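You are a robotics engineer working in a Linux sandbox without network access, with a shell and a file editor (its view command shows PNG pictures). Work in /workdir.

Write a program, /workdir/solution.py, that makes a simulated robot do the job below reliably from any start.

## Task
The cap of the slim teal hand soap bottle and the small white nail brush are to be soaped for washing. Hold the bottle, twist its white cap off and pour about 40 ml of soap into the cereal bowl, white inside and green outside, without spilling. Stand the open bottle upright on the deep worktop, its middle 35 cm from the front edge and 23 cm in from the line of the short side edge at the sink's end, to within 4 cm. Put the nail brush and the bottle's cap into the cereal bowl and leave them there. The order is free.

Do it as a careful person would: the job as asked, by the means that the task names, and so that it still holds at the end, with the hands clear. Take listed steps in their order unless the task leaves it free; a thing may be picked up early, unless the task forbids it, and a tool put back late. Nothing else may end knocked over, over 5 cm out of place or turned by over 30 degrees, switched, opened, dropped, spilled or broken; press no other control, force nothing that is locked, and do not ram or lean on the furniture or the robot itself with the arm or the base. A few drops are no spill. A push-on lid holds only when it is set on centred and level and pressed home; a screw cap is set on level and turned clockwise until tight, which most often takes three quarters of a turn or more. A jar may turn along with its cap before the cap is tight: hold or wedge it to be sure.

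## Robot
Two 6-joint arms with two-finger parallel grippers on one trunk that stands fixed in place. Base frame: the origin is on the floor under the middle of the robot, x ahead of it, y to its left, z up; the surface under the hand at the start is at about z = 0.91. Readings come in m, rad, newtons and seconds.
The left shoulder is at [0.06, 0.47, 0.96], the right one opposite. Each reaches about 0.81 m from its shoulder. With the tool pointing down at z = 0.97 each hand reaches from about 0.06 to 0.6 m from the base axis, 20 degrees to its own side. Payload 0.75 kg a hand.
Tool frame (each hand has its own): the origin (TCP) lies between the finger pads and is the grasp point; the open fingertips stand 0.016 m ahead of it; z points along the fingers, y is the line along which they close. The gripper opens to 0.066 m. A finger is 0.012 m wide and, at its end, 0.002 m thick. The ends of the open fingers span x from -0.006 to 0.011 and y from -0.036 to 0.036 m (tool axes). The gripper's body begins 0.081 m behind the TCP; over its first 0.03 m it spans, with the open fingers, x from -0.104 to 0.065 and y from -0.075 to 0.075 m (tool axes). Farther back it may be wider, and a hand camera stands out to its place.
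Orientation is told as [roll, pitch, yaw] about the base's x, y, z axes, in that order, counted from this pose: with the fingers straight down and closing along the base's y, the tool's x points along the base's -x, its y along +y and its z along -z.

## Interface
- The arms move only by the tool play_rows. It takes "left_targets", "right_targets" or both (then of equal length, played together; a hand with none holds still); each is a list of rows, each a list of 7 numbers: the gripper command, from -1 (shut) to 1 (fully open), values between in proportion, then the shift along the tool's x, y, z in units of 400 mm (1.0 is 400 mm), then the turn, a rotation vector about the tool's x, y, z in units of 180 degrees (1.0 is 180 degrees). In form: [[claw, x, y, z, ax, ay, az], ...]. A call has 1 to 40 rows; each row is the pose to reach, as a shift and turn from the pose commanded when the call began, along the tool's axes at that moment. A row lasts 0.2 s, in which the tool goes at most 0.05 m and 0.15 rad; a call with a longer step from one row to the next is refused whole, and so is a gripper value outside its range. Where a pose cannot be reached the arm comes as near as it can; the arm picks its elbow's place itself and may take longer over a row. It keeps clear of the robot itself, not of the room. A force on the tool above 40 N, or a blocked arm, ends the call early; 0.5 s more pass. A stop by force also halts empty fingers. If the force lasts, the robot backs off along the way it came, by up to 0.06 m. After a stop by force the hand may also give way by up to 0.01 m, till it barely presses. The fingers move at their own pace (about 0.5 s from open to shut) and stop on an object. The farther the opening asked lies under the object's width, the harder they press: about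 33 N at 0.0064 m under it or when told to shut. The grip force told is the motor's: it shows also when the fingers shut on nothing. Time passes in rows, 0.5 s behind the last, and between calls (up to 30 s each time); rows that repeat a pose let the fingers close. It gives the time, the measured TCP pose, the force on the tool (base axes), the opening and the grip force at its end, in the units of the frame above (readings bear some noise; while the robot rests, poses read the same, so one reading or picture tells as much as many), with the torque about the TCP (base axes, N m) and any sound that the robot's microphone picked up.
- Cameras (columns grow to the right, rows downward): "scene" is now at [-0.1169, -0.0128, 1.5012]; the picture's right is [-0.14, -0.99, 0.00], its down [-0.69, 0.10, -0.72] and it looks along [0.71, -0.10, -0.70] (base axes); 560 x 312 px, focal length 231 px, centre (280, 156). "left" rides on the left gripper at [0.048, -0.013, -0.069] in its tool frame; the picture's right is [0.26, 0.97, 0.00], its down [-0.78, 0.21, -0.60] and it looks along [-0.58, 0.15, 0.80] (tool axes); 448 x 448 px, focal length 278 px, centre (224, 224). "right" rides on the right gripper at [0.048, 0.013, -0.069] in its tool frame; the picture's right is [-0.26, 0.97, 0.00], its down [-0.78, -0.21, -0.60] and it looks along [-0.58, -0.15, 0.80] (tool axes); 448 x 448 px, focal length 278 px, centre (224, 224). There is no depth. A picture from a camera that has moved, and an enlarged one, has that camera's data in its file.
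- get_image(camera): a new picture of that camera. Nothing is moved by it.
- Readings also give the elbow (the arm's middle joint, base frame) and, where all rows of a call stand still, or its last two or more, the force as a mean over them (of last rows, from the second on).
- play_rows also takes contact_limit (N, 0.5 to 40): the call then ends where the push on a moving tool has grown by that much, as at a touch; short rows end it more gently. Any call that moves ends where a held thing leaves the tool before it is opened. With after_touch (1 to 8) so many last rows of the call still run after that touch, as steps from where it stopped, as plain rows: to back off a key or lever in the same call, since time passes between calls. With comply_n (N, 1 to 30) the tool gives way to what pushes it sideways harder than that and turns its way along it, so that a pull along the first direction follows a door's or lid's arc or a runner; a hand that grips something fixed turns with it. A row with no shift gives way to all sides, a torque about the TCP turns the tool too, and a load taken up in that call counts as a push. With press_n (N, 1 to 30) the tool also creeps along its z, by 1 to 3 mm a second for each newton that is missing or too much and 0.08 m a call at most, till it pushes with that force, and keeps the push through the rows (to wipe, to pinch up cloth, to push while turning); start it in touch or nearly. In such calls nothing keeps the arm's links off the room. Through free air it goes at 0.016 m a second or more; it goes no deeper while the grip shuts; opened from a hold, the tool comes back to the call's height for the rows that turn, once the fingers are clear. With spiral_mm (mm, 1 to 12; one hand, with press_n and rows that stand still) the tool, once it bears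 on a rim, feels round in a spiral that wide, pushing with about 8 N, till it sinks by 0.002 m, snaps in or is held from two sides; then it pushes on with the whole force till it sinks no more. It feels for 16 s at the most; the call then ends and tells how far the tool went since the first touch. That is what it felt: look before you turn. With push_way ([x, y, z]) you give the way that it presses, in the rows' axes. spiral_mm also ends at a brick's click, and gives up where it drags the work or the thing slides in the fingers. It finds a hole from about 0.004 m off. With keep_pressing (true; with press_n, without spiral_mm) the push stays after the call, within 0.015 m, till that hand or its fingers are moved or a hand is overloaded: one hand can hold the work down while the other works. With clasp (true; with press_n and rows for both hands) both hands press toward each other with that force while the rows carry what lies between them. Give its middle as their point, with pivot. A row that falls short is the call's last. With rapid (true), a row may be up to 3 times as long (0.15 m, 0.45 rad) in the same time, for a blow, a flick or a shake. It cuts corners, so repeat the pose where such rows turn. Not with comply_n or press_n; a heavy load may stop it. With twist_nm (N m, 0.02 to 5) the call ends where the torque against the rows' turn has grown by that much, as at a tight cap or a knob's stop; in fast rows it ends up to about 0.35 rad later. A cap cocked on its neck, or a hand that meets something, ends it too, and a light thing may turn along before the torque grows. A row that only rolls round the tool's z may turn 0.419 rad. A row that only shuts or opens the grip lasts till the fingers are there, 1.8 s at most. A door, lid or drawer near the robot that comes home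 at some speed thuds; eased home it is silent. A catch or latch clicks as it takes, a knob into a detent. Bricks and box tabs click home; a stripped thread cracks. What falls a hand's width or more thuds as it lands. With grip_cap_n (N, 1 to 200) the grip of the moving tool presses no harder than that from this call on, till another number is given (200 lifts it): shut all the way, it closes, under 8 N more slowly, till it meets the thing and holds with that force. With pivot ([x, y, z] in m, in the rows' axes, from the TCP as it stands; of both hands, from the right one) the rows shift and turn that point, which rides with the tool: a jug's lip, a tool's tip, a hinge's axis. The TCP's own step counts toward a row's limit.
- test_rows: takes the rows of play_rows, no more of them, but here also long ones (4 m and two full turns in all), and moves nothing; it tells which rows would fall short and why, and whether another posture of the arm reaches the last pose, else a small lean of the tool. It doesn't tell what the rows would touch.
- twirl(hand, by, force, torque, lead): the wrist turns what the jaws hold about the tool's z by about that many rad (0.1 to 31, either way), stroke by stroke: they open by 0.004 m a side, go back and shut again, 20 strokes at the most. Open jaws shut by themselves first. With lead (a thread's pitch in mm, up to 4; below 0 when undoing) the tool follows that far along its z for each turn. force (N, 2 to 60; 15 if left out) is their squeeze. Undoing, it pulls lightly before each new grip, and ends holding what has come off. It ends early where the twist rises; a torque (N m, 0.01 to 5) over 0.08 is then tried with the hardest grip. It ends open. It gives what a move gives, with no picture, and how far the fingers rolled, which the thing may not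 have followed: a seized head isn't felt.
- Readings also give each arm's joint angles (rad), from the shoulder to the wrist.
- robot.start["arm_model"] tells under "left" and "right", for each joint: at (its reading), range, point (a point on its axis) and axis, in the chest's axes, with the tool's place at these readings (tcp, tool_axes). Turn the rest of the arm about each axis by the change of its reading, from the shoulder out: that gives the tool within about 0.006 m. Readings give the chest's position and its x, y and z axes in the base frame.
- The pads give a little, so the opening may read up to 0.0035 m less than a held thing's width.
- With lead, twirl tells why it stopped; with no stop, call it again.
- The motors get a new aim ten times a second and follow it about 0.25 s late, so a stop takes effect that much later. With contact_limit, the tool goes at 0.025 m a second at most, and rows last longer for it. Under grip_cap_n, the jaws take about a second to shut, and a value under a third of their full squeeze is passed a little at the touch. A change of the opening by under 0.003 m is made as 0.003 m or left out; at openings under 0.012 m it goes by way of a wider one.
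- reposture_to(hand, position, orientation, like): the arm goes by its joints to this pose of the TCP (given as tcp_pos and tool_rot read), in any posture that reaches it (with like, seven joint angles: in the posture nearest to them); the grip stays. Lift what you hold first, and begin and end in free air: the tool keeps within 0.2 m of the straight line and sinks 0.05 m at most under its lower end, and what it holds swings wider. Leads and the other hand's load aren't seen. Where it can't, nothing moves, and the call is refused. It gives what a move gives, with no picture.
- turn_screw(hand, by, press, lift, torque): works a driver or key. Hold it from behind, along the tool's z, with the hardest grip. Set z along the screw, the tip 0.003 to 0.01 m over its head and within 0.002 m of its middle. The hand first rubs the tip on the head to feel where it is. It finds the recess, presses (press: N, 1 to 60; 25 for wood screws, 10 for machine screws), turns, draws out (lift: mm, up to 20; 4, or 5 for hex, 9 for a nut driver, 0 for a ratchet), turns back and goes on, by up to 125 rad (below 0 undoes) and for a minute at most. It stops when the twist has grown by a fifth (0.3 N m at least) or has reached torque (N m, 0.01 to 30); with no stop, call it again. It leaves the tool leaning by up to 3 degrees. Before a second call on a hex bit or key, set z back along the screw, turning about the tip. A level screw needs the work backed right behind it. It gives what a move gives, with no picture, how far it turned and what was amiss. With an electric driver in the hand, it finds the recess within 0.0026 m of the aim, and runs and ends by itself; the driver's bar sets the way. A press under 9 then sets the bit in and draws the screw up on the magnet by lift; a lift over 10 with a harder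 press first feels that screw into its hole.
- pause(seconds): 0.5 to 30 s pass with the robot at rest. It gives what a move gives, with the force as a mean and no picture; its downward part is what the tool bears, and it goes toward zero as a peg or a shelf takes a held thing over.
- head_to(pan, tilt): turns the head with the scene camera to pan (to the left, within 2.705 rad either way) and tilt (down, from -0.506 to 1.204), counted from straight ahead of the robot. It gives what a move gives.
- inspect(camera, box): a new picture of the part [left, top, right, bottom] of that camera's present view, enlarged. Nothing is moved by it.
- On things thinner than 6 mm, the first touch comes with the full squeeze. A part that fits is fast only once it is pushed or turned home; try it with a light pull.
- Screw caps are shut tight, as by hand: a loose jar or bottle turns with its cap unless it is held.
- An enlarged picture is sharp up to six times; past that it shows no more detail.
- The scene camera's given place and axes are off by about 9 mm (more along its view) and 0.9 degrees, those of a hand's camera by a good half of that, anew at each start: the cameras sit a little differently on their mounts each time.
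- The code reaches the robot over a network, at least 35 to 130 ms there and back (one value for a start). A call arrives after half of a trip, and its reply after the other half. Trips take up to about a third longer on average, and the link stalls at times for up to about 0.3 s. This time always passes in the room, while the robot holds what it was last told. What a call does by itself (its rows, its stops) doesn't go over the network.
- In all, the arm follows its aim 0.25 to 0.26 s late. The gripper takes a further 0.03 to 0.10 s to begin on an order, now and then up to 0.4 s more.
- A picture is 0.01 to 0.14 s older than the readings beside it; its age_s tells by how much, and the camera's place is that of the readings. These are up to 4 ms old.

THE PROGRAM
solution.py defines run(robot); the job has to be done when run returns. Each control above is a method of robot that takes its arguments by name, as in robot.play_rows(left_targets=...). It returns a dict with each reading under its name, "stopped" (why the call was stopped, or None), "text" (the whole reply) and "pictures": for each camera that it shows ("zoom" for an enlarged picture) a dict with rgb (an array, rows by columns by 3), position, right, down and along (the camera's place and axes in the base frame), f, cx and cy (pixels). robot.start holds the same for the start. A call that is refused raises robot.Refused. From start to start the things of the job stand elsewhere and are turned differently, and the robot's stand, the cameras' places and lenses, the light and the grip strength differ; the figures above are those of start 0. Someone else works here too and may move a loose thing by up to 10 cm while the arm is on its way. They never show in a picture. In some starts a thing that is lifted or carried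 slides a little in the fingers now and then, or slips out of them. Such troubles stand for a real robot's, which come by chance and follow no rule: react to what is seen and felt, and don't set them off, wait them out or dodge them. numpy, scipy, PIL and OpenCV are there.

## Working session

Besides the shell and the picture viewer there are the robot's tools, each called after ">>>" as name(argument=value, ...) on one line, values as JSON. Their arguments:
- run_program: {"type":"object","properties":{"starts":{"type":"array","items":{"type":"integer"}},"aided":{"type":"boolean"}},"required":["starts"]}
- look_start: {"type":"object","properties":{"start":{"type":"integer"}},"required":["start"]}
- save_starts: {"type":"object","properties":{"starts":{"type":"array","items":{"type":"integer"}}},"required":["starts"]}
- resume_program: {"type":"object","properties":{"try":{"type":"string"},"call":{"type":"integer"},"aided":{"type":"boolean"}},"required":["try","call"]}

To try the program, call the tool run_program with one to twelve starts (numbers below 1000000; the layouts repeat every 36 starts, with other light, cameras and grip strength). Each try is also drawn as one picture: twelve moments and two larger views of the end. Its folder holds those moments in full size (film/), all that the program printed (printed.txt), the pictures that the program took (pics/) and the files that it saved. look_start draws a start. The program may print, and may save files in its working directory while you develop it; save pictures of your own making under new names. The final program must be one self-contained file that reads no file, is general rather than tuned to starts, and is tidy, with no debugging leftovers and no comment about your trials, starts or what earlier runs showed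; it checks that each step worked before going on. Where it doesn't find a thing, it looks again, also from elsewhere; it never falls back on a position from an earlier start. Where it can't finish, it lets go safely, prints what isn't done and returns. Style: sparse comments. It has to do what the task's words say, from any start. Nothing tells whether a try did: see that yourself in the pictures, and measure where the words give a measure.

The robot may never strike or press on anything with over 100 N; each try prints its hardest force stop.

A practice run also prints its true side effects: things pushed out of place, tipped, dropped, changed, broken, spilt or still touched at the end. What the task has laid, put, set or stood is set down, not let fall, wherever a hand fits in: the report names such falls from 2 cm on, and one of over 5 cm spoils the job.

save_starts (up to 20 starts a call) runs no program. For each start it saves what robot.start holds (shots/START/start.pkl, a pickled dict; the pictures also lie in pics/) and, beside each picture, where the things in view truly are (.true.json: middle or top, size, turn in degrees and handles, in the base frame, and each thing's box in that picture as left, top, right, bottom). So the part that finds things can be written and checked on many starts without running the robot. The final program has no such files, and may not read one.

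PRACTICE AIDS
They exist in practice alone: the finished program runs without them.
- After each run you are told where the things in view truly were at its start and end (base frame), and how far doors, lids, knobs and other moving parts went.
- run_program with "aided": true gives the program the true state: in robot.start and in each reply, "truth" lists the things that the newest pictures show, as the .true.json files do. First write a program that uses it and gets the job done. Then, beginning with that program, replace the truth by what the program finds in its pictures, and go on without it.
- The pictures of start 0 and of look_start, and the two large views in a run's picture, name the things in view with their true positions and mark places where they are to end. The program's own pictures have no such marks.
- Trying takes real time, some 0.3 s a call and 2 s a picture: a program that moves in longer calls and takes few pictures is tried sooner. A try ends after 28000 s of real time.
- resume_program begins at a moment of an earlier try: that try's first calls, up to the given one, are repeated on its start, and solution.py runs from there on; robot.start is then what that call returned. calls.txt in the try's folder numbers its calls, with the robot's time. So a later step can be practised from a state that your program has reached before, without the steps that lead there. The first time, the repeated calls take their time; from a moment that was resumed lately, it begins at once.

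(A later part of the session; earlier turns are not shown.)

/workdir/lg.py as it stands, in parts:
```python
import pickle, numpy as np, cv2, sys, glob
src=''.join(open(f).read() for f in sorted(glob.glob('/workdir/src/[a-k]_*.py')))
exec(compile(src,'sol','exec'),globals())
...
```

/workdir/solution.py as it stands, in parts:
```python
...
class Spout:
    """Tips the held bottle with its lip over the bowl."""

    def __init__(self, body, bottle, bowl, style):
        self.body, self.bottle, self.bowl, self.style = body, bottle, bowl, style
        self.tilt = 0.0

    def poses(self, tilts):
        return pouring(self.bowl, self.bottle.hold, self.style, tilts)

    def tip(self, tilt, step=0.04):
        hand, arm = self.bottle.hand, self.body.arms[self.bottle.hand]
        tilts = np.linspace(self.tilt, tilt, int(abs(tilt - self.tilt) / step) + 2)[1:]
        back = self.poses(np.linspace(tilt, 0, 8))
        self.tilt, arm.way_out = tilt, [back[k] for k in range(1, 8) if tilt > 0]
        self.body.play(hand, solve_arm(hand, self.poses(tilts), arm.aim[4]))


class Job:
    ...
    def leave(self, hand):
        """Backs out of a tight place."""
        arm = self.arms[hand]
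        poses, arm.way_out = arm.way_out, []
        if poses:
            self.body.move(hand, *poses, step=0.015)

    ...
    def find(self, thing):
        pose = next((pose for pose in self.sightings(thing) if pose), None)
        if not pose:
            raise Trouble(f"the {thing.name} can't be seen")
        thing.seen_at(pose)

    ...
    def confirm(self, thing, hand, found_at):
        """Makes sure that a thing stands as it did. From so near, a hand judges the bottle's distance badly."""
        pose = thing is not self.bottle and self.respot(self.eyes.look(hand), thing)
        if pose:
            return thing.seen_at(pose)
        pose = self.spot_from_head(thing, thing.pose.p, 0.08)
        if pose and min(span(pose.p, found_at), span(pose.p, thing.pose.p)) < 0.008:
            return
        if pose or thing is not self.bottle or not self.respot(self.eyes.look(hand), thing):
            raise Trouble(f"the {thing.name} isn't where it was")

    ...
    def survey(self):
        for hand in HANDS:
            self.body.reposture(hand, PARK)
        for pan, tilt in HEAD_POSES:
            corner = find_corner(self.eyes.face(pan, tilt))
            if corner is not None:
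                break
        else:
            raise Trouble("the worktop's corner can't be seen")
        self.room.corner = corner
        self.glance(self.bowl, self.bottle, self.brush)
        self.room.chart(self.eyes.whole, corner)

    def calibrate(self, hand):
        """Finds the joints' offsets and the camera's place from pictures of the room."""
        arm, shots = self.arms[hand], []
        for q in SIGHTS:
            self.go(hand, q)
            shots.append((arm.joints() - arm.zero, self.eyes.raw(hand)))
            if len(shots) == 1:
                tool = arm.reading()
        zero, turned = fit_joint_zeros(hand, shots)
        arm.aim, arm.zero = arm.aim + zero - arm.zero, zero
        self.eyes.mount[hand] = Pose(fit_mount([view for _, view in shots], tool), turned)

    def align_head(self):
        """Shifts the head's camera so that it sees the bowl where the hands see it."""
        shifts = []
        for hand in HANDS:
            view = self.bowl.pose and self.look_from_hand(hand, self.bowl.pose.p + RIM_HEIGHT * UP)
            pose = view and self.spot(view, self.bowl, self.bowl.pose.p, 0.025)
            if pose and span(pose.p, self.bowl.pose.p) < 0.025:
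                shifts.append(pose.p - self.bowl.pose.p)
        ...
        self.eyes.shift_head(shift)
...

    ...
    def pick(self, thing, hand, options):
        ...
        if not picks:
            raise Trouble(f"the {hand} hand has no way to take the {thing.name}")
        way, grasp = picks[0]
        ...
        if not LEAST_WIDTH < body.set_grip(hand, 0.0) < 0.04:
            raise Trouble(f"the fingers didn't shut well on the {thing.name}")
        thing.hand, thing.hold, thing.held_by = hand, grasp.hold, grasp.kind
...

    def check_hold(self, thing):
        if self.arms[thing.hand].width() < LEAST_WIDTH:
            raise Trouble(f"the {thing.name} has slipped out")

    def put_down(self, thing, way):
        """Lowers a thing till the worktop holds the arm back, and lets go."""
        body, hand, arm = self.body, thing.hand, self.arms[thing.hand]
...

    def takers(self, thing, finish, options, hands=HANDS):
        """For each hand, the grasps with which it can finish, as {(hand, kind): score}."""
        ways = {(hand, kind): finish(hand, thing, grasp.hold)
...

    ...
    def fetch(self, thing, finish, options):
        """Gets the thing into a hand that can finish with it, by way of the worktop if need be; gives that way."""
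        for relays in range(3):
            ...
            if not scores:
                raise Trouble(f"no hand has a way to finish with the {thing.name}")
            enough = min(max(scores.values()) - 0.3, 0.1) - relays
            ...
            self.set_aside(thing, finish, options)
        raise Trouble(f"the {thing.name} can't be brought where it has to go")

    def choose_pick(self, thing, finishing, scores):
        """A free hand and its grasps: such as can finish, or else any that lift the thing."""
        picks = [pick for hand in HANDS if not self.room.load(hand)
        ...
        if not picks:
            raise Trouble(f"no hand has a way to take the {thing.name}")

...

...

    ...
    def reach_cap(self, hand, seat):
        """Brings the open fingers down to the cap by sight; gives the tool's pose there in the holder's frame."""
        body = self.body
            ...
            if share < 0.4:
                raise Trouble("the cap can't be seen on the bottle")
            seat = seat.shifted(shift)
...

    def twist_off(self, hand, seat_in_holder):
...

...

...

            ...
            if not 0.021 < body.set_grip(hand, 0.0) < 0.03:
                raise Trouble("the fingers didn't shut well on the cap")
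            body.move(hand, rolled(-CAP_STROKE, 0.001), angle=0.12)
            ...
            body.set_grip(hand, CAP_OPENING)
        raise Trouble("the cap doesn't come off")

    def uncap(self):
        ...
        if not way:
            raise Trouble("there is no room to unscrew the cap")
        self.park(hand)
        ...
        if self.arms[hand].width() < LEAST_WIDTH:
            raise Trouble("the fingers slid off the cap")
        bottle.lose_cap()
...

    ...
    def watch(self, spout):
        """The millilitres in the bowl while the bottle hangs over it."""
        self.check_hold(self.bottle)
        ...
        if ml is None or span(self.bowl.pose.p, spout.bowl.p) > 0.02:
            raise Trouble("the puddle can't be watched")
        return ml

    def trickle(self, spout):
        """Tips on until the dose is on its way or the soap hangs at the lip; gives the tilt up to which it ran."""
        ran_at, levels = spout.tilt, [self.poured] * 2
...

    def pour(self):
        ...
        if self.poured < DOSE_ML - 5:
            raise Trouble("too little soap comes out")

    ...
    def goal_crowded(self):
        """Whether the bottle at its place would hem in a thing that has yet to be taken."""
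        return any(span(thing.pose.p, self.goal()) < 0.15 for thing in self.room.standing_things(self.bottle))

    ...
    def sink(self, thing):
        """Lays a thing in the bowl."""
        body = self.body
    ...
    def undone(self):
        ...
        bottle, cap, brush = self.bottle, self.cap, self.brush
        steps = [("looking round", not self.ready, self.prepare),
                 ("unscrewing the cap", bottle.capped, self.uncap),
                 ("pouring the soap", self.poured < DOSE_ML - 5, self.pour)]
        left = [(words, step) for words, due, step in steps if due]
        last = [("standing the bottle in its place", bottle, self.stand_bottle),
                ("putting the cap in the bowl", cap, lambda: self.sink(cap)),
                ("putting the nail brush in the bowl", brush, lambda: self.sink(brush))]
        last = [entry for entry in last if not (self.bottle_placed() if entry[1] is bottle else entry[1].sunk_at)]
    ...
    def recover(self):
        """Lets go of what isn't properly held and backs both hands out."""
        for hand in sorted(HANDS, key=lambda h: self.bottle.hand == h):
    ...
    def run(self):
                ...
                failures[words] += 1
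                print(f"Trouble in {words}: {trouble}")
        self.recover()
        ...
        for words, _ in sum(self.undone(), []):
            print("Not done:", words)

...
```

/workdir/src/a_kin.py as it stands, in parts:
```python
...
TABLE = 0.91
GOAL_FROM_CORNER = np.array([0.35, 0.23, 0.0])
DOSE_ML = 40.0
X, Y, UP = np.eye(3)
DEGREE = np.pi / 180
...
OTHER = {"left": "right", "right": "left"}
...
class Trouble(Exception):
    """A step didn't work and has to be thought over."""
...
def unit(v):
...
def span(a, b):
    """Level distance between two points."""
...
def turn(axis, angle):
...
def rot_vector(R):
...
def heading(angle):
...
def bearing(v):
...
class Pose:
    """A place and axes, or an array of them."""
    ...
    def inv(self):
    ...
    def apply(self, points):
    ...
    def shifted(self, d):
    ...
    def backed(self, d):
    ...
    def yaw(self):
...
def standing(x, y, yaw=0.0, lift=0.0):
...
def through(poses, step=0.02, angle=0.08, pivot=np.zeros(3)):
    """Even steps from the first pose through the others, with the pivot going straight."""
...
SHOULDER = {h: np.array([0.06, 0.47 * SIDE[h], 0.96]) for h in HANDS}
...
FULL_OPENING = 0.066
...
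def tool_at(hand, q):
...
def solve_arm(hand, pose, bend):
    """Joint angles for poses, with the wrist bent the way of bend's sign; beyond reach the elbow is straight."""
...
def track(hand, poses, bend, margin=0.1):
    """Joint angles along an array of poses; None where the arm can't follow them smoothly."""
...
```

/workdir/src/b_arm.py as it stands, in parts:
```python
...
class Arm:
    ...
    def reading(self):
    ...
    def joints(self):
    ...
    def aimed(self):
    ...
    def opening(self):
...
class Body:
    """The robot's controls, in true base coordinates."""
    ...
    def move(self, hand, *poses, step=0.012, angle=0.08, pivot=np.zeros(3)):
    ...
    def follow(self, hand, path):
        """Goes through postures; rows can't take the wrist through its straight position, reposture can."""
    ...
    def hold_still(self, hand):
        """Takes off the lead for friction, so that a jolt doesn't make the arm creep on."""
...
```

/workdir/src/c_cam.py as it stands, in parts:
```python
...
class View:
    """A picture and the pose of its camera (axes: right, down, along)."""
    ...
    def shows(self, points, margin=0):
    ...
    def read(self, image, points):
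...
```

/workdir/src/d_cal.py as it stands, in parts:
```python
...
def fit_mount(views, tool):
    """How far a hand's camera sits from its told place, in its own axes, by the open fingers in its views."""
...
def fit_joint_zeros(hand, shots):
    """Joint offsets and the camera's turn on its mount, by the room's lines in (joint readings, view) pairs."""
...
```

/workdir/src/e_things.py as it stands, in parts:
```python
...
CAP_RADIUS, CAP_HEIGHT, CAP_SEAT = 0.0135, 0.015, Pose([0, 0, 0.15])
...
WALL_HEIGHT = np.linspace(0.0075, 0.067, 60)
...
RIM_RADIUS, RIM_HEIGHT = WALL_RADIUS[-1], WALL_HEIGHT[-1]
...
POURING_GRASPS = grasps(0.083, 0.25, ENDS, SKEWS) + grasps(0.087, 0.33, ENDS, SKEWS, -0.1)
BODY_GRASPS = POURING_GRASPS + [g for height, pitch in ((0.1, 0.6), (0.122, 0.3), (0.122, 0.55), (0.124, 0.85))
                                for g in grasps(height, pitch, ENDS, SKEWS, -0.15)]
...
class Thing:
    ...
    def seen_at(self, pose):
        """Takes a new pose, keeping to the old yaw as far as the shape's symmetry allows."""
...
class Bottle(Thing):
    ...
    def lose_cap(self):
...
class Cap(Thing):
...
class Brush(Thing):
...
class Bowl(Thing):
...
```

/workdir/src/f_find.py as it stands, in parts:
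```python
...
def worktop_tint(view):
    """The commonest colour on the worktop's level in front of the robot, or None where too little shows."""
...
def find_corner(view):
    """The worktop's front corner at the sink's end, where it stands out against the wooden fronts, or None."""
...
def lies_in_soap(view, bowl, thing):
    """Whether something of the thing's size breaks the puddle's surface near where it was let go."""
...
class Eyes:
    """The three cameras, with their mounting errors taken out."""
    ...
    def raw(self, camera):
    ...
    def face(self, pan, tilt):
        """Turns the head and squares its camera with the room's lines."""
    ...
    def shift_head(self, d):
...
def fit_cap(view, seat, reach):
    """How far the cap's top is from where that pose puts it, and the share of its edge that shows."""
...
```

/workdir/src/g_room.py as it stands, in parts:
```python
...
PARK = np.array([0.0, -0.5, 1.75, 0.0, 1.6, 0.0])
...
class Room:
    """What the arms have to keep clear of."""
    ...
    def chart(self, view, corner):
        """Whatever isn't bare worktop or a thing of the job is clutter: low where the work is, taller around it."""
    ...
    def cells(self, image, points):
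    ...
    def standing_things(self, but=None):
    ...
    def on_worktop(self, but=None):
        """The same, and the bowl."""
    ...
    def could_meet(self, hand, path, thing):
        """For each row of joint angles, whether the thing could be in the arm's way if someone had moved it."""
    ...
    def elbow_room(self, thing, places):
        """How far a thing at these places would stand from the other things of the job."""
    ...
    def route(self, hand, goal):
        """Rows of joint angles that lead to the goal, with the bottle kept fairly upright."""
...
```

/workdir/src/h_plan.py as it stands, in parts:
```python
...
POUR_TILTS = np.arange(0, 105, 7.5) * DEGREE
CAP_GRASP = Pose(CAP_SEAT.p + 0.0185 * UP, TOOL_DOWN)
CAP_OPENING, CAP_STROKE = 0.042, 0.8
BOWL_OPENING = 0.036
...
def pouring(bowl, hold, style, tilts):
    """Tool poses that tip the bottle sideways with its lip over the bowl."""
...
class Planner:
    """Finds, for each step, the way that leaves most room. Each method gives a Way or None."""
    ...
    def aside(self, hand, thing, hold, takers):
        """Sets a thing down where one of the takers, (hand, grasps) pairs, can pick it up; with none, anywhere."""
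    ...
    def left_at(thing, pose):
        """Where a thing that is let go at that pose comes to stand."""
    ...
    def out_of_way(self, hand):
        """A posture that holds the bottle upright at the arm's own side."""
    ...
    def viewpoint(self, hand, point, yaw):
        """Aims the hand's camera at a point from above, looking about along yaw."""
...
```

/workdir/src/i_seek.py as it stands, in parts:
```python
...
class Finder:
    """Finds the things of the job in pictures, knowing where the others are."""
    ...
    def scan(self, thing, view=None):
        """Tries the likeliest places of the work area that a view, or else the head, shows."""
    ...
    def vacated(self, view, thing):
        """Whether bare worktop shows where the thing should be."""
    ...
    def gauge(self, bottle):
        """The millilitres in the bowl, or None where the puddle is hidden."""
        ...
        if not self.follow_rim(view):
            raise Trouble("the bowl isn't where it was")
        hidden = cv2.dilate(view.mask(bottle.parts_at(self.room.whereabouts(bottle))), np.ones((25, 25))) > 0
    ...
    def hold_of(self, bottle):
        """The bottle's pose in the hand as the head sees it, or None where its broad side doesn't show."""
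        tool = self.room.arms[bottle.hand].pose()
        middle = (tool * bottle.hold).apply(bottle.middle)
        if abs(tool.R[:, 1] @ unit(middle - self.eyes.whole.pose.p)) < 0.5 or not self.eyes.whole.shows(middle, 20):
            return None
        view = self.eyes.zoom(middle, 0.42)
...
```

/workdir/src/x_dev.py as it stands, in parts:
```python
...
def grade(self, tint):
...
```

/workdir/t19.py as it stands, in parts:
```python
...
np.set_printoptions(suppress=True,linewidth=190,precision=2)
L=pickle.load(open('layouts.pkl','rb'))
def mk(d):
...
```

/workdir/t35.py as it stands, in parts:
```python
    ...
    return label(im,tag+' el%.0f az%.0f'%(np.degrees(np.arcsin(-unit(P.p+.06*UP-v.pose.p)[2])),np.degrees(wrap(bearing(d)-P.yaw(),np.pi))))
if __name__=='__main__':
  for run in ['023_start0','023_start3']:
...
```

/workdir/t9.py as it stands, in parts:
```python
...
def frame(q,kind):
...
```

```bash
cd /workdir; python3 - <<'E'
f='src/i_seek.py'; s=open(f).read()
s=s.replace('''        tool = self.room.arms[bottle.hand].pose()
        middle = (tool * bottle.hold).apply(bottle.middle)
        if abs(tool.R[:, 1] @ unit(middle - self.eyes.whole.pose.p)) < 0.5 or not self.eyes.whole.shows(middle, 20):
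''','''        tool, head = self.room.arms[bottle.hand].pose(), self.eyes.whole
        middle = (tool * bottle.hold).apply(bottle.middle)
        if abs(tool.R[:, 1] @ heading(bearing(middle - head.pose.p))) < 0.5 or not head.shows(middle, 20):
''')
open(f,'w').write(s)
E
cat > src/j_job.py <<'E'


# ---------------------------------------------------------------- the job

SIGHTS = np.array([PARK, [0.15, -0.35, 1.85, 0.9, 0.9, -0.6], [0.3, -0.45, 1.95, 0.0, 0.45, 1.2],
                   [0.2, -0.3, 2.2, -0.9, -0.6, 0.8], [0.0, -0.5, 2.3, 0.0, -0.5, -0.5]])
HEAD_POSES = ((0.0, 0.75), (-0.3, 0.85), (0.25, 0.65))
LEAST_WIDTH = 0.009
ML_PER_DEGREE = 10.0
ATTEMPTS = 6


class Spout:
    """Tips the held bottle with its lip over the bowl."""

    def __init__(self, body, bottle, bowl, style):
        self.body, self.bottle, self.bowl, self.style = body, bottle, bowl, style
        self.tilt = 0.0

    def poses(self, tilts):
        return pouring(self.bowl, self.bottle.hold, self.style, tilts)

    def tip(self, tilt, step=0.04):
        hand, arm = self.bottle.hand, self.body.arms[self.bottle.hand]
        tilts = np.linspace(self.tilt, tilt, int(abs(tilt - self.tilt) / step) + 2)[1:]
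        back = self.poses(np.linspace(tilt, 0, 8))
        self.tilt, arm.way_out = tilt, [back[k] for k in range(1, 8) if tilt > 0]
        self.body.play(hand, solve_arm(hand, self.poses(tilts), arm.aim[4]))


class Job:
    def __init__(self, robot):
        self.body = Body(robot)
        self.arms, self.eyes = self.body.arms, Eyes(self.body)
        self.bowl, self.bottle, self.cap, self.brush = Bowl(), Bottle(), Cap(), Brush()
        self.room = Room(self.arms, self.bowl, [self.bottle, self.cap, self.brush])
        self.plan, self.finder = Planner(self.room, self.eyes), Finder(self.room, self.eyes)
        self.ready = self.checked = False
        self.poured, self.flow_tilt = 0.0, 60 * DEGREE

    # ------------------------------------------------------------ getting about

    def go(self, hand, q):
        """Goes to a posture; on the way down among the things, it looks at them after every few centimetres."""
        arm = self.arms[hand]
        if arm.in_step and np.abs(q - arm.aim).max() < 1e-3:
            return
        path = self.room.route(hand, q)
        steps = np.diff(tool_at(hand, np.vstack([arm.aim, path])).p, axis=0)
        among = np.any([self.room.could_meet(hand, path, t) for t in self.room.on_worktop() if self.ready], 0)
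        looks = np.ceil(np.cumsum(np.linalg.norm(steps, axis=1) * among * (steps[:, 2] < 0.002)) / 0.08)
        for k, part in enumerate(np.split(path, np.flatnonzero(np.diff(looks)) + 1)):
            if k:
                self.watch_things(hand, part)
            self.body.follow(hand, part)

    def watch_things(self, hand, path):
        """Makes sure that what stands near a path is still there; if not, the way out is upward."""
        arm = self.arms[hand]
        for thing in self.room.on_worktop():
            if not thing.astray and self.room.could_meet(hand, path, thing).any() and self.finder.moved(thing, hand):
                thing.astray, above = True, arm.aimed().shifted(0.07 * UP)
                if track(hand, through([arm.aimed(), above]), arm.aim[4], 0.0) is not None:
                    arm.way_out = [above]
                raise Trouble(f"the {thing.name} has been moved")

    def park(self, *hands):
        for hand in sorted(hands, key=lambda h: self.bottle.hand == h):
            self.go(hand, self.plan.out_of_way(hand) if self.bottle.hand == hand else PARK)

    def leave(self, hand):
        """Backs out of a tight place."""
        arm = self.arms[hand]
        poses, arm.way_out = arm.way_out, []
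        if poses:
            self.body.move(hand, *poses, step=0.015)

    # ------------------------------------------------------------ looking

    def look_from_hand(self, hand, point, yaw=None):
        way = self.plan.viewpoint(hand, point, bearing(point - SHOULDER[hand]) if yaw is None else yaw)
        if way:
            self.park(OTHER[hand])
            self.go(hand, way.joints[0])
            return self.eyes.look(hand)

    def free_hands(self):
        return [hand for hand in HANDS if not self.room.load(hand)]

    def sightings(self, thing):
        """Where it was and all over the worktop: from the head, again with the arms out of the way, from the hands."""
        finder = self.finder
        yield thing.pose and finder.from_head(thing, thing.pose.p)
        yield (thing.astray or not thing.pose) and finder.scan(thing)
        self.park(*HANDS)
        yield thing.pose and finder.from_head(thing, thing.pose.p) or finder.scan(thing)
        places = [self.room.corner + [x, y, 0] for x, y in ((0.22, 0.15), (0.22, 0.45), (0.35, 0.3))]
        for place, hand in product(([thing.pose.p] if thing.pose else []) + places, self.free_hands()):
            view = self.look_from_hand(hand, place + 0.03 * UP)
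            yield view and (finder.spot(view, thing, place, 0.06) or finder.scan(thing, view))

    def find(self, thing):
        pose = next((pose for pose in self.sightings(thing) if pose), None)
        if not pose:
            thing.pose = None
            raise Trouble(f"the {thing.name} can't be seen")
        thing.seen_at(pose)

    def review(self):
        """Follows the things on the worktop; one that doesn't show is hidden, unless its place is bare."""
        for thing in sorted(self.room.on_worktop(), key=lambda thing: not thing.astray):
            view = self.finder.close_up(thing, thing.pose.p)
            pose = self.finder.spot(view, thing, thing.pose.p, 0.04)
            if pose:
                thing.seen_at(pose)
            elif thing.astray or self.finder.vacated(view, thing):
                thing.astray = True
                self.find(thing)
        if not self.bowl.pose:
            self.find(self.bowl)

    def confirm(self, thing, hand, found_at):
        """Makes sure that a thing stands as it did. From so near, a hand judges the bottle's distance badly."""
        finder = self.finder
        pose = thing is not self.bottle and finder.respot(self.eyes.look(hand), thing)
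        if pose:
            return thing.seen_at(pose)
        pose = finder.from_head(thing, thing.pose.p, 0.08)
        if pose and min(span(pose.p, found_at), span(pose.p, thing.pose.p)) < 0.008:
            return
        if pose or thing is not self.bottle or not finder.respot(self.eyes.look(hand), thing):
            thing.astray = True
            raise Trouble(f"the {thing.name} isn't where it was")

    # ------------------------------------------------------------ getting ready

    def survey(self):
        for hand in HANDS:
            self.body.reposture(hand, PARK)
        for pan, tilt in HEAD_POSES:
            corner = find_corner(self.eyes.face(pan, tilt))
            if corner is not None:
                break
        else:
            raise Trouble("the worktop's corner can't be seen")
        self.room.corner = corner
        for thing in (self.bowl, self.bottle, self.brush):
            thing.pose = self.finder.scan(thing)
        self.room.chart(self.eyes.whole, corner)

    def calibrate(self, hand):
        """Finds the joints' offsets and the camera's place from pictures of the room."""
        arm, shots = self.arms[hand], []
        for q in SIGHTS:
            self.go(hand, q)
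            shots.append((arm.joints() - arm.zero, self.eyes.raw(hand)))
            if len(shots) == 1:
                tool = arm.reading()
        zero, turned = fit_joint_zeros(hand, shots)
        arm.aim, arm.zero = arm.aim + zero - arm.zero, zero
        self.eyes.mount[hand] = Pose(fit_mount([view for _, view in shots], tool), turned)

    def align_head(self):
        """Shifts the head's camera so that it sees the bowl where the hands see it."""
        shifts = []
        for hand in HANDS:
            view = self.bowl.pose and self.look_from_hand(hand, self.bowl.pose.p + RIM_HEIGHT * UP)
            pose = view and self.finder.spot(view, self.bowl, self.bowl.pose.p, 0.025)
            if pose and span(pose.p, self.bowl.pose.p) < 0.025:
                shifts.append(pose.p - self.bowl.pose.p)
        shift = np.sum(shifts, 0) / (len(shifts) + 0.4) * np.ones(3)
        self.eyes.shift_head(shift)
        for thing in self.room.on_worktop():
            thing.pose = thing.pose.shifted(shift)
        self.room.chart(self.eyes.whole, self.room.corner + shift)

    def prepare(self):
        self.survey()
        for hand in HANDS:
            self.calibrate(hand)
            self.park(hand)
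        self.align_head()
        self.ready = True
        for thing in (self.bowl, self.bottle, self.brush):
            if not thing.pose:
                self.find(thing)
                self.room.chart(self.eyes.whole, self.room.corner)

    # ------------------------------------------------------------ picking and placing

    def pick(self, thing, hand, options):
        body, arm, found_at = self.body, self.arms[hand], thing.pose.p
        self.park(OTHER[hand])
        picks = self.plan.picks(thing, thing.pose, hand, options)
        if picks and thing is self.bottle:
            view = self.look_from_hand(hand, thing.pose.apply(thing.middle), bearing(picks[0][0].poses.R[0, :, 2]))
            thing.seen_at(view and self.finder.spot(view, thing, thing.pose.p, 0.04) or thing.pose)
            picks = self.plan.picks(thing, thing.pose, hand, options)
        if not picks:
            raise Trouble(f"the {hand} hand has no way to take the {thing.name}")
        way, grasp = picks[0]
        body.set_grip(hand, thing.opening)
        self.go(hand, way.joints[0])
        arm.way_out = [way.poses[0]]
        body.settle(hand, 0.003)
        for back in (0.04, 0.0):
            self.watch_things(hand, way.joints)
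            self.confirm(thing, hand, found_at)
            tool = thing.pose * grasp.tool
            body.move(hand, tool.backed(back + 0.03), tool.backed(back))
            body.settle(hand)
        if not LEAST_WIDTH < body.set_grip(hand, 0.0) < 0.04:
            raise Trouble(f"the fingers didn't shut well on the {thing.name}")
        thing.hand, thing.hold, thing.held_by = hand, grasp.hold, grasp.kind
        arm.way_out = [tool.shifted(thing.lift * UP)]
        self.leave(hand)
        self.check_hold(thing)

    def check_hold(self, thing):
        if self.arms[thing.hand].width() < LEAST_WIDTH:
            raise Trouble(f"the {thing.name} has slipped out")

    def check_seat(self):
        """Looks whether the bottle has slid in the fingers; one that has slid far has to be taken afresh."""
        bottle = self.bottle
        self.check_hold(bottle)
        hold = self.finder.hold_of(bottle)
        if not hold:
            return
        slide = np.linalg.norm(hold.apply(bottle.middle) - bottle.hold.apply(bottle.middle))
        swing = np.linalg.norm(rot_vector(hold.R @ bottle.hold.R.T))
        if slide > 0.013 or swing > 7 * DEGREE:
            bottle.hold = hold
            if slide > 0.022 or swing > 12 * DEGREE or abs(hold.inv().p[0]) > 0.015:
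                bottle.held_by = None
            raise Trouble("the bottle has slid in the fingers")

    def put_down(self, thing, way):
        """Lowers a thing till the worktop holds the arm back, and lets go."""
        body, hand, arm = self.body, thing.hand, self.arms[thing.hand]
        tool = way.poses[-1].shifted(-thing.lift * UP)
        self.park(OTHER[hand])
        self.go(hand, way.joints[-1])
        arm.way_out = [way.poses[-1]]
        body.settle(hand)
        self.watch_things(hand, way.joints)
        self.check_seat() if thing is self.bottle else self.check_hold(thing)
        for depth in (-0.016, -0.003, 0.007, 0.013, 0.019, 0.025):
            body.move(hand, tool.shifted(-depth * UP), step=0.006)
            if (arm.pose().p - arm.aimed().p)[2] > (0.0035 if depth > 0 else 0.012):
                break
        self.check_hold(thing)
        thing.pose, thing.hand = self.plan.left_at(thing, tool * thing.hold), None
        arm.way_out = [tool.shifted((0.01 - depth) * UP), way.poses[0]]
        body.set_grip(hand, thing.opening)
        self.leave(hand)

    def takers(self, thing, finish, options):
        """For each hand, the grasps with which it can finish, as {(hand, kind): score}."""
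        ways = {(hand, kind): finish(hand, thing, grasp.hold)
                for hand in HANDS for kind, grasp in {g.kind: g for g in options}.items()}
        return {key: way.score for key, way in ways.items() if way}

    def relay(self, thing, options, scores):
        """A way to put a held thing down where the hand that can best finish with it can take it, or None."""
        for slack in (0.25, 2.0):
            least = max(scores.values(), default=0) - slack
            takers = [(hand, [g for g in options if scores.get((hand, g.kind), -9) > least]) for hand in HANDS]
            way = self.plan.aside(thing.hand, thing, thing.hold, takers if scores else [(thing.hand, thing.grasps)])
            if way:
                return way

    def fetch(self, thing, finish, options):
        """Gets the thing into a hand that can finish with it, by way of the worktop if need be; gives that way."""
        for relays in range(3):
            if not thing.hand:
                self.find(thing)
            scores = self.takers(thing, finish, options)
            if not scores:
                raise Trouble(f"no hand has a way to finish with the {thing.name}")
            enough = min(max(scores.values()) - 0.3, 0.1) - relays
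            if not thing.hand:
                self.pick(thing, *self.choose_pick(thing, {key for key in scores if scores[key] > enough}, scores))
            fits = thing is self.cap or any(thing.held_by == g.kind for g in options)
            way = fits and finish(thing.hand, thing, thing.hold)
            relay = not (way and way.score > enough) and self.relay(thing, options, scores)
            if way and not relay:
                return way
            if not relay:
                break
            self.put_down(thing, relay)
        raise Trouble(f"the {thing.name} can't be brought where it has to go")

    def choose_pick(self, thing, finishing, scores):
        """A free hand and its grasps: such as can finish, or else any that lift the thing."""
        picks = [pick for hand in self.free_hands() for pick in self.plan.picks(thing, thing.pose, hand, thing.grasps)]
        if not picks:
            raise Trouble(f"no hand has a way to take the {thing.name}")

        def worth(pick):
            way, key = pick[0], (pick[0].hand, pick[1].kind)
            return min(way.score, 0.6) * 2 + (1 + 0.5 * scores[key] if key in finishing else 0) + 0.1 * way.score

        way, grasp = max(picks, key=worth)
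        direct = (way.hand, grasp.kind) in finishing
        return way.hand, [g for g in thing.grasps if not direct or (way.hand, g.kind) in finishing]

    # ------------------------------------------------------------ the cap

    def reach_cap(self, hand, seat):
        """Brings the open fingers down to the cap by sight; gives the tool's pose there in the holder's frame."""
        body = self.body
        self.arms[hand].way_out = [seat.backed(0.06)]
        for reach, back in ((0.025, 0.025), (0.005, 0.01)):
            body.settle(hand)
            shift, share = fit_cap(self.eyes.look(hand), seat * CAP_GRASP.inv() * CAP_SEAT, reach)
            if share < 0.4:
                raise Trouble("the cap can't be seen on the bottle")
            seat = seat.shifted(shift)
            body.move(hand, seat.backed(back + 0.015), seat.backed(back), step=0.008)
        return self.arms[OTHER[hand]].pose().inv() * seat

    def twist_off(self, hand, seat_in_holder):
        body, arm, holder = self.body, self.arms[hand], self.arms[OTHER[hand]]

        def rolled(angle, back=0.0):
            return (seat * Pose(np.zeros(3), turn(UP, angle))).backed(back)

        def apart():
            return (holder.pose().p - arm.pose().p) @ seat.R[:, 2]

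        for stroke in range(8):
            seat = (holder.pose() * seat_in_holder).backed(min(0.001 * stroke, 0.003))
            body.move(hand, rolled(CAP_STROKE), step=0.005, angle=0.14)
            arm.way_out = [rolled(CAP_STROKE, 0.06)]
            body.settle(hand)
            if not 0.021 < body.set_grip(hand, 0.0) < 0.03:
                raise Trouble("the fingers didn't shut well on the cap")
            body.move(hand, rolled(-CAP_STROKE, 0.001), angle=0.12)
            arm.way_out = [rolled(-CAP_STROKE, 0.06)]
            if stroke >= 2:
                before = apart()
                body.move(hand, rolled(-CAP_STROKE, 0.024), step=0.006)
                if apart() - before > 0.012 and arm.width() > 0.021:
                    return
                if arm.width() < 0.021:
                    raise Trouble("the fingers slid off the cap")
                body.move(hand, rolled(-CAP_STROKE))
            body.set_grip(hand, CAP_OPENING)
        raise Trouble("the cap doesn't come off")

    def uncap(self):
        body, bottle = self.body, self.bottle
        self.fetch(bottle, self.plan.pour, POURING_GRASPS)
        holder, hand = bottle.hand, OTHER[bottle.hand]
        way = self.plan.uncap(holder, bottle, bottle.hold)
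        if not way:
            bottle.held_by = None
            raise Trouble("there is no room to unscrew the cap")
        self.park(hand)
        self.go(holder, way.joints[0])
        body.settle(holder)
        body.hold_still(holder)
        self.check_seat()
        body.set_grip(hand, 0.054)
        self.go(hand, way.poses.joints[0])
        try:
            self.twist_off(hand, self.reach_cap(hand, way.poses.poses))
        except Trouble:
            bottle.held_by = None
            raise
        bottle.lose_cap()
        self.cap.hand, self.cap.hold = hand, CAP_GRASP.inv() * CAP_SEAT
        self.leave(hand)

    # ------------------------------------------------------------ the soap

    def soap_poured(self, spout):
        """The millilitres in the bowl while the bottle hangs over it."""
        self.check_hold(self.bottle)
        ml = self.finder.gauge(self.bottle)
        if ml is None or span(self.bowl.pose.p, spout.bowl.p) > 0.02:
            raise Trouble("the puddle can't be watched")
        return ml

    def trickle(self, spout):
        """Tips on until the dose is on its way or the soap hangs at the lip; gives the tilt up to which it ran."""
        ran_at, levels = spout.tilt, [self.poured] * 3
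        while spout.tilt < POUR_TILTS[-1]:
            levels.append(self.soap_poured(spout))
            if levels[-1] > self.poured + 0.5 or levels[-1] < 2.5:
                self.poured, ran_at = levels[-1], spout.tilt
            rate, ml = np.polyfit([-3, -2, -1, 0], levels[-4:], 1)
            if max(ml + 1.7 * rate, levels[-1] + 2) > DOSE_ML or spout.tilt > ran_at + 1.6 * DEGREE:
                break
            spout.tip(spout.tilt + DEGREE * np.interp(levels[-1], [2.0, 2.5, 10, 22], [1.2, 0.7, 0.5, 0.33]))
        return ran_at

    def pour(self):
        body, bottle = self.body, self.bottle
        self.park(*HANDS)
        self.find(self.bowl)
        way = self.fetch(bottle, self.plan.pour, POURING_GRASPS)
        self.park(OTHER[bottle.hand])
        self.go(bottle.hand, way.joints[0])
        self.watch_things(bottle.hand, way.joints)
        self.check_seat()
        spout = Spout(body, bottle, self.bowl.pose, way.poses)
        spout.tip(45 * DEGREE, 0.08)
        body.settle(bottle.hand, 0.003)
        self.poured = self.soap_poured(spout)
        for _ in range(6):
            if self.poured > DOSE_ML - 3.5:
                break
            spout.tip(self.flow_tilt - 4 * DEGREE, 0.06)
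            spout.tip(self.flow_tilt, 0.02)
            ran_at = self.trickle(spout)
            spout.tip(spout.tilt - 16 * DEGREE, 0.1)
            body.call("pause", seconds=2.0)
            self.poured = self.soap_poured(spout)
            ahead = (DOSE_ML - self.poured) / ML_PER_DEGREE - (0.7 if ran_at > self.flow_tilt else 0.0)
            self.flow_tilt = min(ran_at + np.clip(ahead, 0.0, 1.0) * DEGREE, POUR_TILTS[-1])
        spout.tip(0.0, 0.08)
        body.call("pause", seconds=1.5)
        if self.poured < DOSE_ML - 5:
            raise Trouble("too little soap comes out")

    # ------------------------------------------------------------ putting things in their places

    def goal(self):
        return self.room.corner + GOAL_FROM_CORNER

    def goal_crowded(self):
        """Whether the bottle at its place would hem in a thing that has yet to be taken."""
        return any(span(thing.pose.p, self.goal()) < 0.15 for thing in self.room.standing_things(self.bottle))

    def stand_bottle(self):
        bottle, finish = self.bottle, self.plan.to_goal
        way = bottle.hand and not self.goal_crowded() and finish(bottle.hand, bottle, bottle.hold)
        if bottle.hand and not (way and way.score > 0.1):
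            relay = self.relay(bottle, BODY_GRASPS, self.takers(bottle, finish, BODY_GRASPS))
            if relay:
                return self.put_down(bottle, relay)
        self.put_down(bottle, way or self.fetch(bottle, finish, BODY_GRASPS))
        self.park(*HANDS)
        self.find(bottle)

    def sink(self, thing):
        """Lays a thing in the bowl."""
        body, finder = self.body, self.finder
        way = self.fetch(thing, self.plan.into_bowl, thing.grasps)
        hand, planned = thing.hand, self.bowl.pose.p
        self.park(OTHER[hand])
        self.go(hand, way.joints[0])
        body.settle(hand)
        self.check_hold(thing)
        if not (finder.follow_rim(self.eyes.look(hand)) or finder.follow_rim(finder.close_up(self.bowl, planned))):
            self.bowl.astray = True
            raise Trouble("the bowl isn't where it was")
        poses = way.poses.shifted(self.bowl.pose.p - planned)
        self.arms[hand].way_out = [poses[0]]
        body.move(hand, poses[0], poses[-1].shifted(0.012 * UP))
        body.settle(hand, 0.002, 2)
        body.move(hand, poses[-1], step=0.005)
        self.check_hold(thing)
        thing.sunk_at, thing.hand, thing.pose = poses[-1] * thing.hold, None, None
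        body.set_grip(hand, BOWL_OPENING)
        self.leave(hand)
        if not self.shows_in_bowl(thing, hand):
            thing.sunk_at = None
            raise Trouble(f"the {thing.name} doesn't show in the bowl")

    def shows_in_bowl(self, thing, hand):
        def views():
            yield self.eyes.look(hand)
            self.park(hand)
            yield self.finder.close_up(self.bowl, self.bowl.pose.p)
            for other in self.free_hands():
                yield self.look_from_hand(other, self.bowl.pose.p + 0.02 * UP)

        return any(view and lies_in_soap(view, self.bowl.pose, thing) for view in views())

    def check_result(self):
        self.park(*HANDS)
        self.review()
        self.find(self.bottle)
        self.checked = self.bottle_placed()

    # ------------------------------------------------------------ the order of things

    def bottle_placed(self):
        bottle = self.bottle
        return not bottle.capped and not bottle.hand and bottle.pose and span(bottle.pose.p, self.goal()) < 0.032

    def undone(self):
        """What is left to do, as (words, step) pairs: those that go in order, and those that don't."""
        bottle, cap, brush = self.bottle, self.cap, self.brush
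        first = [("looking round", not self.ready, self.prepare),
                 ("unscrewing the cap", bottle.capped, self.uncap),
                 ("pouring the soap", self.poured < DOSE_ML - 5, self.pour)]
        later = [("standing the bottle in its place", bottle, self.stand_bottle),
                 ("putting the cap in the bowl", cap, lambda: self.sink(cap)),
                 ("putting the nail brush in the bowl", brush, lambda: self.sink(brush))]
        later = [entry for entry in later if not (self.bottle_placed() if entry[1] is bottle else entry[1].sunk_at)]
        later.sort(key=lambda entry: (not entry[1].hand, entry[1] is bottle and self.ready and self.goal_crowded()))
        if not later and not self.checked:
            later = [("checking the result", None, self.check_result)]
        return [(words, step) for words, due, step in first if due], [(words, step) for words, _, step in later]

    def recover(self):
        """Lets go of what isn't properly held and backs both hands out."""
        for hand in sorted(HANDS, key=lambda h: self.bottle.hand == h):
            arm, load = self.arms[hand], self.room.load(hand)
            if load and arm.width() < LEAST_WIDTH:
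                thing = load[0]
                thing.pose, thing.hand, thing.astray = self.plan.left_at(thing, arm.pose() * thing.hold), None, True
            if not self.room.load(hand) and arm.opening() < BOWL_OPENING:
                self.body.set_grip(hand, 0.054)
            if not arm.in_step:
                self.body.reposture(hand, arm.joints())
            self.leave(hand)

    def withdraw(self, hand):
        """Sets down what the hand still holds and takes it out of the way."""
        load = self.room.load(hand)
        way = load and self.plan.aside(hand, *load, takers=())
        if way:
            self.put_down(load[0], way)
        self.park(hand)

    def attempt(self, words, *steps):
        try:
            self.recover()
            for step in steps:
                step()
            return True
        except Trouble as trouble:
            print(f"Trouble in {words}: {trouble}")
            return False

    def run(self):
        failures = Counter()
        for _ in range(40):
            first, later = self.undone()
            steps = [step for step in first[:1] or later if failures[step[0]] < ATTEMPTS]
            if not steps:
                break
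            words, step = min(steps, key=lambda step: failures[step[0]] // 2)
            failures[words] += not self.attempt(words, *[self.review] * self.ready, step)
        for hand in sorted(HANDS * 2, key=lambda h: self.bottle.hand != h):
            self.attempt("taking the hands away", lambda: self.withdraw(hand))
        for words, _ in sum(self.undone(), []):
            print("Not done:", words)


def run(robot):
    Job(robot).run()
E
cat > sim.py <<'E'
"""Plan-level simulation: kinematic body, true sight."""
import pickle,glob,time,sys,builtins
src=''.join(open(f).read() for f in sorted(glob.glob('/workdir/src/[a-k]_*.py'))); exec(compile(src,'sol','exec'),globals())
np.set_printoptions(suppress=True,linewidth=190,precision=2)
L=pickle.load(open('layouts.pkl','rb'))
def mk(d):
    v=View.__new__(View); v.__dict__.update(d); v.pose=Pose(*v.pose); v.close=False; return v
D={int(r.split('start')[1]):{k:mk(d) for k,d in V.items()} for r,T,V in pickle.load(open('sc.pkl','rb'))}
class FArm(Arm):
    def __init__(s,h): s.hand=h; s.aim=PARK.copy(); s.grip=1.; s.way_out=[]; s.in_step=True; s.w=.066
    def pose(s): return s.aimed().shifted(0.004*UP)
    def width(s): return s.w
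class FBody(Body):
    def __init__(s): s.arms={h:FArm(h) for h in HANDS}; s.rows=0
    def play(s,h,path): s.arms[h].aim=np.array(path[-1]); s.rows+=len(path)+3
    def reposture(s,h,q): s.arms[h].aim=np.array(q)
    def settle(s,*a): s.rows+=8
    def call(s,*a,**k): pass
    def set_grip(s,h,w): a=s.arms[h]; a.grip=2*w/FULL_OPENING-1; a.w=max(w,.027); return a.w
class FFinder:
    looks=0
    def moved(s,*a): s.looks+=1; return False
    def hold_of(s,b): return None
    def close_up(s,*a): return None
    def spot(s,v,t,*a): return t.pose
    def respot(s,v,t): return t.pose
    def from_head(s,t,*a): return t.pose
    def follow_rim(s,v): return True
class SJob(Job):
    def __init__(s,i,seed=None):
        s.body=FBody(); s.arms=s.body.arms; s.log=[]; s.low=9
        s.bowl,s.bottle,s.cap,s.brush=Bowl(),Bottle(),Cap(),Brush(); room=s.room=Room(s.arms,s.bowl,[s.bottle,s.cap,s.brush])
        def put(l): s.bowl.pose=standing(*l['bowl']); s.bottle.pose=standing(*l['bottle'],np.radians(l['byaw'])); s.brush.pose=standing(*l['brush'],np.radians(l['nyaw']))
        j=i if i in D else 0
        put(L[j]); v=D[j]['scene']; v.grade(worktop_tint(v)); room.chart(v,np.r_[L[j]['corner'],TABLE]); room.corner=np.r_[L[i]['corner'],TABLE]; put(L[i])
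        class E:
            whole=v
            def look(h): return 1
        s.eyes=E; s.plan=Planner(room,E); s.finder=FFinder(); s.ready=True; s.checked=False; s.poured=0; s.flow_tilt=1.; s.note=''
        if seed:
            rng=np.random.default_rng(seed*100+i); t=[s.bowl,s.bottle,s.brush][(seed+i)%3]
            for _ in range(200):
                d=heading(rng.uniform(0,7))*rng.uniform(.05,.1); p=(t.pose.p+d)[None]
                if room.elbow_room(t,p)[0]>.02 and room.cells(room.bare,p)[0]>t.radius+.01 and (t is s.bottle or span(p[0],s.goal())>t.radius+.05) and p[0,0]<room.corner[0]+.42:
                    t.pose=standing(*p[0,:2],t.pose.yaw()+rng.uniform(-.2,.2)); s.note='%s->%s'%(t.name[:4],p[0,:2]); break
    def reach_cap(s,h,seat): s.body.move(h,seat); s.arms[h].way_out=[seat.backed(.06)]
    def twist_off(s,h,x): s.body.set_grip(h,0); s.body.rows+=150
    def soap_poured(s,sp): return s.poured
    def trickle(s,sp): sp.tip(1.6); s.poured=40; s.body.rows+=150; return sp.tilt
    def shows_in_bowl(s,t,h): s.log.append('f%.0f'%((t.sunk_at.apply(t.middle)[2]-t.middle[2]-TABLE-WALL_HEIGHT[0])*1000)); return True
    def pick(s,t,h,o):
        w,g=s.plan.picks(t,t.pose,h,o)[0]; s.log.append('%s+%s%.1f'%(h[0].upper(),t.name[:2],w.score-g.liking)); s.low=min(s.low,w.score-g.liking); Job.pick(s,t,h,o)
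    def put_down(s,t,w): s.log.append('-%s%.1f'%(t.name[:2],w.score)); Job.put_down(s,t,w)
    def fetch(s,t,f,o):
        w=Job.fetch(s,t,f,o); s.log.append('%s%s%.1f'%(t.hand[0],f.__name__[:4],w.score)); return w
def one(a):
    global print
    i,seed=a; j=SJob(i,seed); t0=time.process_time(); out=[]
    print=lambda *a: (j.log.append('['+' '.join(a).replace('Trouble in ','')[:90]+']'), out.append(a))
    try: j.run()
    except Exception as e:
        import traceback; j.log.append(traceback.format_exc()); out.append(['Not done'])
    bad=any('Not done' in a[0] for a in out)
    return ('FAIL' if bad else 'warn' if out else 'ok  '),'%2d/%d %s cpu%.0f t%.0f looks%d off%.0f | '%(i,seed,j.note,time.process_time()-t0,j.body.rows*.2,j.finder.looks,span(j.bottle.pose.p,j.goal())*1000)+' '.join(j.log)
if __name__=='__main__':
    from multiprocessing import Pool
    seeds=[int(x) for x in sys.argv[1].split(',')]; starts=[int(x) for x in sys.argv[2].split(',')] if len(sys.argv)>2 else range(36)
    with Pool(2) as p:
        for r in p.imap(one,[(i,s) for s in seeds for i in starts]): builtins.print(*r,flush=True)
E
export OMP_NUM_THREADS=1 OPENBLAS_NUM_THREADS=1; time python3 sim.py 0 > sim0.txt; cut -c1-230 sim0.txt
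```

```text
ok    0/0  cpu8 t246 looks26 off0 | R+bo1.0 rpour0.7 rpour0.7 -bo1.0 -ca0.3 R+ca0.7 rinto0.8 f13 L+na0.9 -na0.7 R+na0.9 rinto0.5 f17
ok    1/0  cpu6 t216 looks42 off0 | R+bo1.0 rpour0.7 rpour0.7 -bo1.0 -ca0.0 R+ca0.6 rinto0.8 f13 R+na0.8 rinto0.4 f28
ok    2/0  cpu7 t222 looks27 off0 | L+bo1.0 lpour0.7 lpour0.7 -bo1.0 rinto0.0 f8 L+na0.9 -na0.7 R+na0.9 rinto0.2 f24
ok    3/0  cpu5 t224 looks22 off0 | R+bo0.3 rpour0.6 rpour0.6 linto0.5 f15 -bo0.9 L+na0.8 linto0.7 f16 R+bo1.0 rto_g0.9 -bo0.9
ok    4/0  cpu6 t221 looks21 off0 | R+bo0.6 rpour0.6 rpour0.6 -bo1.0 -ca0.3 R+ca0.7 rinto0.8 f13 R+na0.8 rinto0.7 f12
ok    5/0  cpu5 t209 looks22 off0 | R+bo0.6 rpour0.6 rpour0.6 -bo1.0 -ca0.2 R+ca0.7 rinto0.8 f13 R+na0.9 rinto0.5 f17
ok    6/0  cpu5 t210 looks18 off0 | R+bo1.0 rpour0.7 rpour0.7 -bo1.0 -ca0.2 R+ca0.6 rinto0.8 f13 R+na0.8 rinto0.4 f28
ok    7/0  cpu6 t256 looks30 off0 | L+bo1.0 lpour0.7 lpour0.7 -bo0.7 rinto0.9 f11 R+bo1.0 rto_g1.0 -bo1.0 L+na0.7 -na0.7 R+na0.9 rinto0.5 f19
ok    8/0  cpu4 t199 looks16 off0 | L+bo1.0 lpour0.6 lpour0.6 -bo1.0 rinto0.9 f11 L+na0.9 linto0.5 f17
ok    9/0  cpu7 t213 looks27 off0 | R+bo1.0 rpour0.6 rpour0.6 -bo1.0 -ca0.2 R+ca0.6 rinto0.8 f13 L+na0.8 linto0.3 f31
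ok   10/0  cpu5 t182 looks14 off0 | L+bo1.0 lpour0.6 lpour0.6 -bo1.0 rinto0.5 f15 L+na0.9 linto0.8 f10
ok   11/0  cpu9 t302 looks31 off10 | L+bo1.0 -bo1.0 R+bo1.0 rpour0.7 rpour0.7 -bo0.6 -ca0.3 R+ca0.7 rinto0.3 f25 L+na0.9 -na0.7 R+na0.9 rinto0.2 f40
ok   12/0  cpu5 t226 looks29 off0 | L+bo1.0 lpour0.7 lpour0.7 -bo0.7 rinto0.9 f11 R+bo1.0 rto_g1.0 -bo1.0 R+na0.4 rinto0.5 f17
ok   13/0  cpu5 t210 looks25 off0 | R+bo1.0 rpour0.6 rpour0.6 -bo1.0 -ca0.3 R+ca0.7 rinto0.8 f13 R+na0.8 rinto0.5 f17
ok   14/0  cpu5 t225 looks27 off0 | L+bo1.0 lpour0.7 lpour0.7 rinto0.9 f11 -bo0.9 L+na0.8 linto0.3 f31 L+bo1.0 lto_g1.0 -bo1.0
ok   15/0  cpu5 t218 looks27 off0 | R+bo1.0 rpour0.6 rpour0.6 -bo1.0 -ca0.3 R+ca0.6 rinto0.7 f14 R+na0.8 rinto0.5 f26
ok   16/0  cpu8 t270 looks38 off0 | R+bo1.0 -bo0.9 R+bo1.0 rpour0.7 rpour0.7 -bo1.0 -ca0.1 R+ca0.6 rinto0.8 f13 L+na0.9 -na0.7 R+na0.9 rinto0.4 f30
ok   17/0  cpu8 t248 looks32 off0 | R+bo0.7 rpour0.6 rpour0.6 -bo1.0 -ca0.1 R+ca0.6 rinto0.7 f14 L+na0.9 -na0.7 R+na0.9 rinto0.4 f28
ok   18/0  cpu7 t231 looks22 off0 | L+bo0.9 lpour0.5 lpour0.5 -bo1.0 rinto0.9 f11 L+na0.9 -na0.7 R+na0.9 rinto0.5 f19
ok   19/0  cpu6 t231 looks20 off0 | L+bo1.0 lpour0.7 lpour0.7 -bo1.0 rinto0.9 f11 L+na0.8 -na0.7 R+na0.9 rinto0.5 f19
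ok   20/0  cpu9 t243 looks26 off0 | R+bo1.0 rpour0.6 rpour0.6 -bo1.0 -ca0.3 R+ca0.6 rinto0.8 f13 L+na0.9 -na0.7 R+na0.9 rinto0.4 f30
ok   21/0  cpu9 t266 looks31 off0 | L+bo1.0 -bo0.9 L+bo1.0 lpour0.7 lpour0.7 rinto0.0 f8 -bo0.8 L+na0.8 linto0.6 f15 L+bo1.0 lto_g1.0 -bo1.0
ok   22/0  cpu6 t206 looks20 off0 | R+bo1.0 rpour0.7 rpour0.7 -bo1.0 -ca0.3 R+ca0.6 rinto0.7 f14 R+na0.8 rinto0.5 f30
ok   23/0  cpu7 t224 looks24 off0 | L+bo1.0 lpour0.7 lpour0.7 -bo1.0 rinto0.4 f15 L+na0.9 -na0.7 R+na0.9 rinto0.5 f30
ok   24/0  cpu5 t221 looks22 off0 | R+bo0.9 rpour0.6 rpour0.6 -bo1.0 -ca0.3 R+ca0.7 rinto0.8 f13 R+na0.9 rinto0.6 f16
ok   25/0  cpu6 t214 looks18 off0 | L+bo1.0 -bo0.9 L+bo1.0 lpour0.7 lpour0.7 -bo1.0 rinto0.2 f8 L+na0.8 linto0.8 f13
ok   26/0  cpu5 t190 looks19 off0 | L+bo1.0 lpour0.6 lpour0.6 -bo1.0 rinto-0.8 f35 L+na0.9 linto-0.4 f36
ok   27/0  cpu5 t187 looks16 off0 | L+bo1.0 lpour0.7 lpour0.7 -bo1.0 rinto0.9 f11 L+na0.9 linto0.1 f33
ok   28/0  cpu5 t193 looks11 off0 | L+bo1.0 lpour0.7 lpour0.7 -bo1.0 rinto0.5 f15 L+na0.9 linto0.7 f17
ok   29/0  cpu7 t271 looks30 off0 | L+bo1.0 lpour0.2 lpour0.2 -bo0.7 rinto0.9 f11 R+bo1.0 rto_g0.4 -bo0.4 L+na0.9 -na0.7 R+na0.9 rinto0.5 f19
ok   30/0  cpu6 t225 looks30 off0 | R+bo1.0 rpour0.6 rpour0.6 -bo0.7 -ca0.2 R+ca0.6 rinto0.8 f18 R+na0.9 rinto0.4 f30
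ok   31/0  cpu9 t239 looks28 off0 | R+bo1.0 rpour0.6 rpour0.6 -bo1.0 -ca0.2 R+ca0.6 rinto0.8 f13 L+na0.8 -na0.7 R+na0.9 rinto0.4 f30
ok   32/0  cpu7 t236 looks28 off0 | R+bo1.0 -bo0.9 R+bo1.0 rpour0.7 rpour0.7 -bo1.0 -ca0.3 R+ca0.6 rinto0.7 f14 R+na0.8 rinto0.5 f30
ok   33/0  cpu6 t216 looks21 off0 | R+bo0.9 rpour0.6 rpour0.6 -bo1.0 -ca0.2 R+ca0.6 rinto0.7 f14 R+na0.8 rinto0.4 f28
ok   34/0  cpu5 t189 looks18 off0 | L+bo0.9 lpour0.7 lpour0.7 -bo1.0 rinto0.0 f8 L+na0.8 linto-0.0 f38
ok   35/0  cpu5 t191 looks19 off0 | L+bo1.0 lpour0.7 lpour0.7 -bo1.0 rinto0.4 f15 L+na0.9 linto0.5 f16
real	1m56.650s
user	3m44.450s
sys	0m1.666s
```

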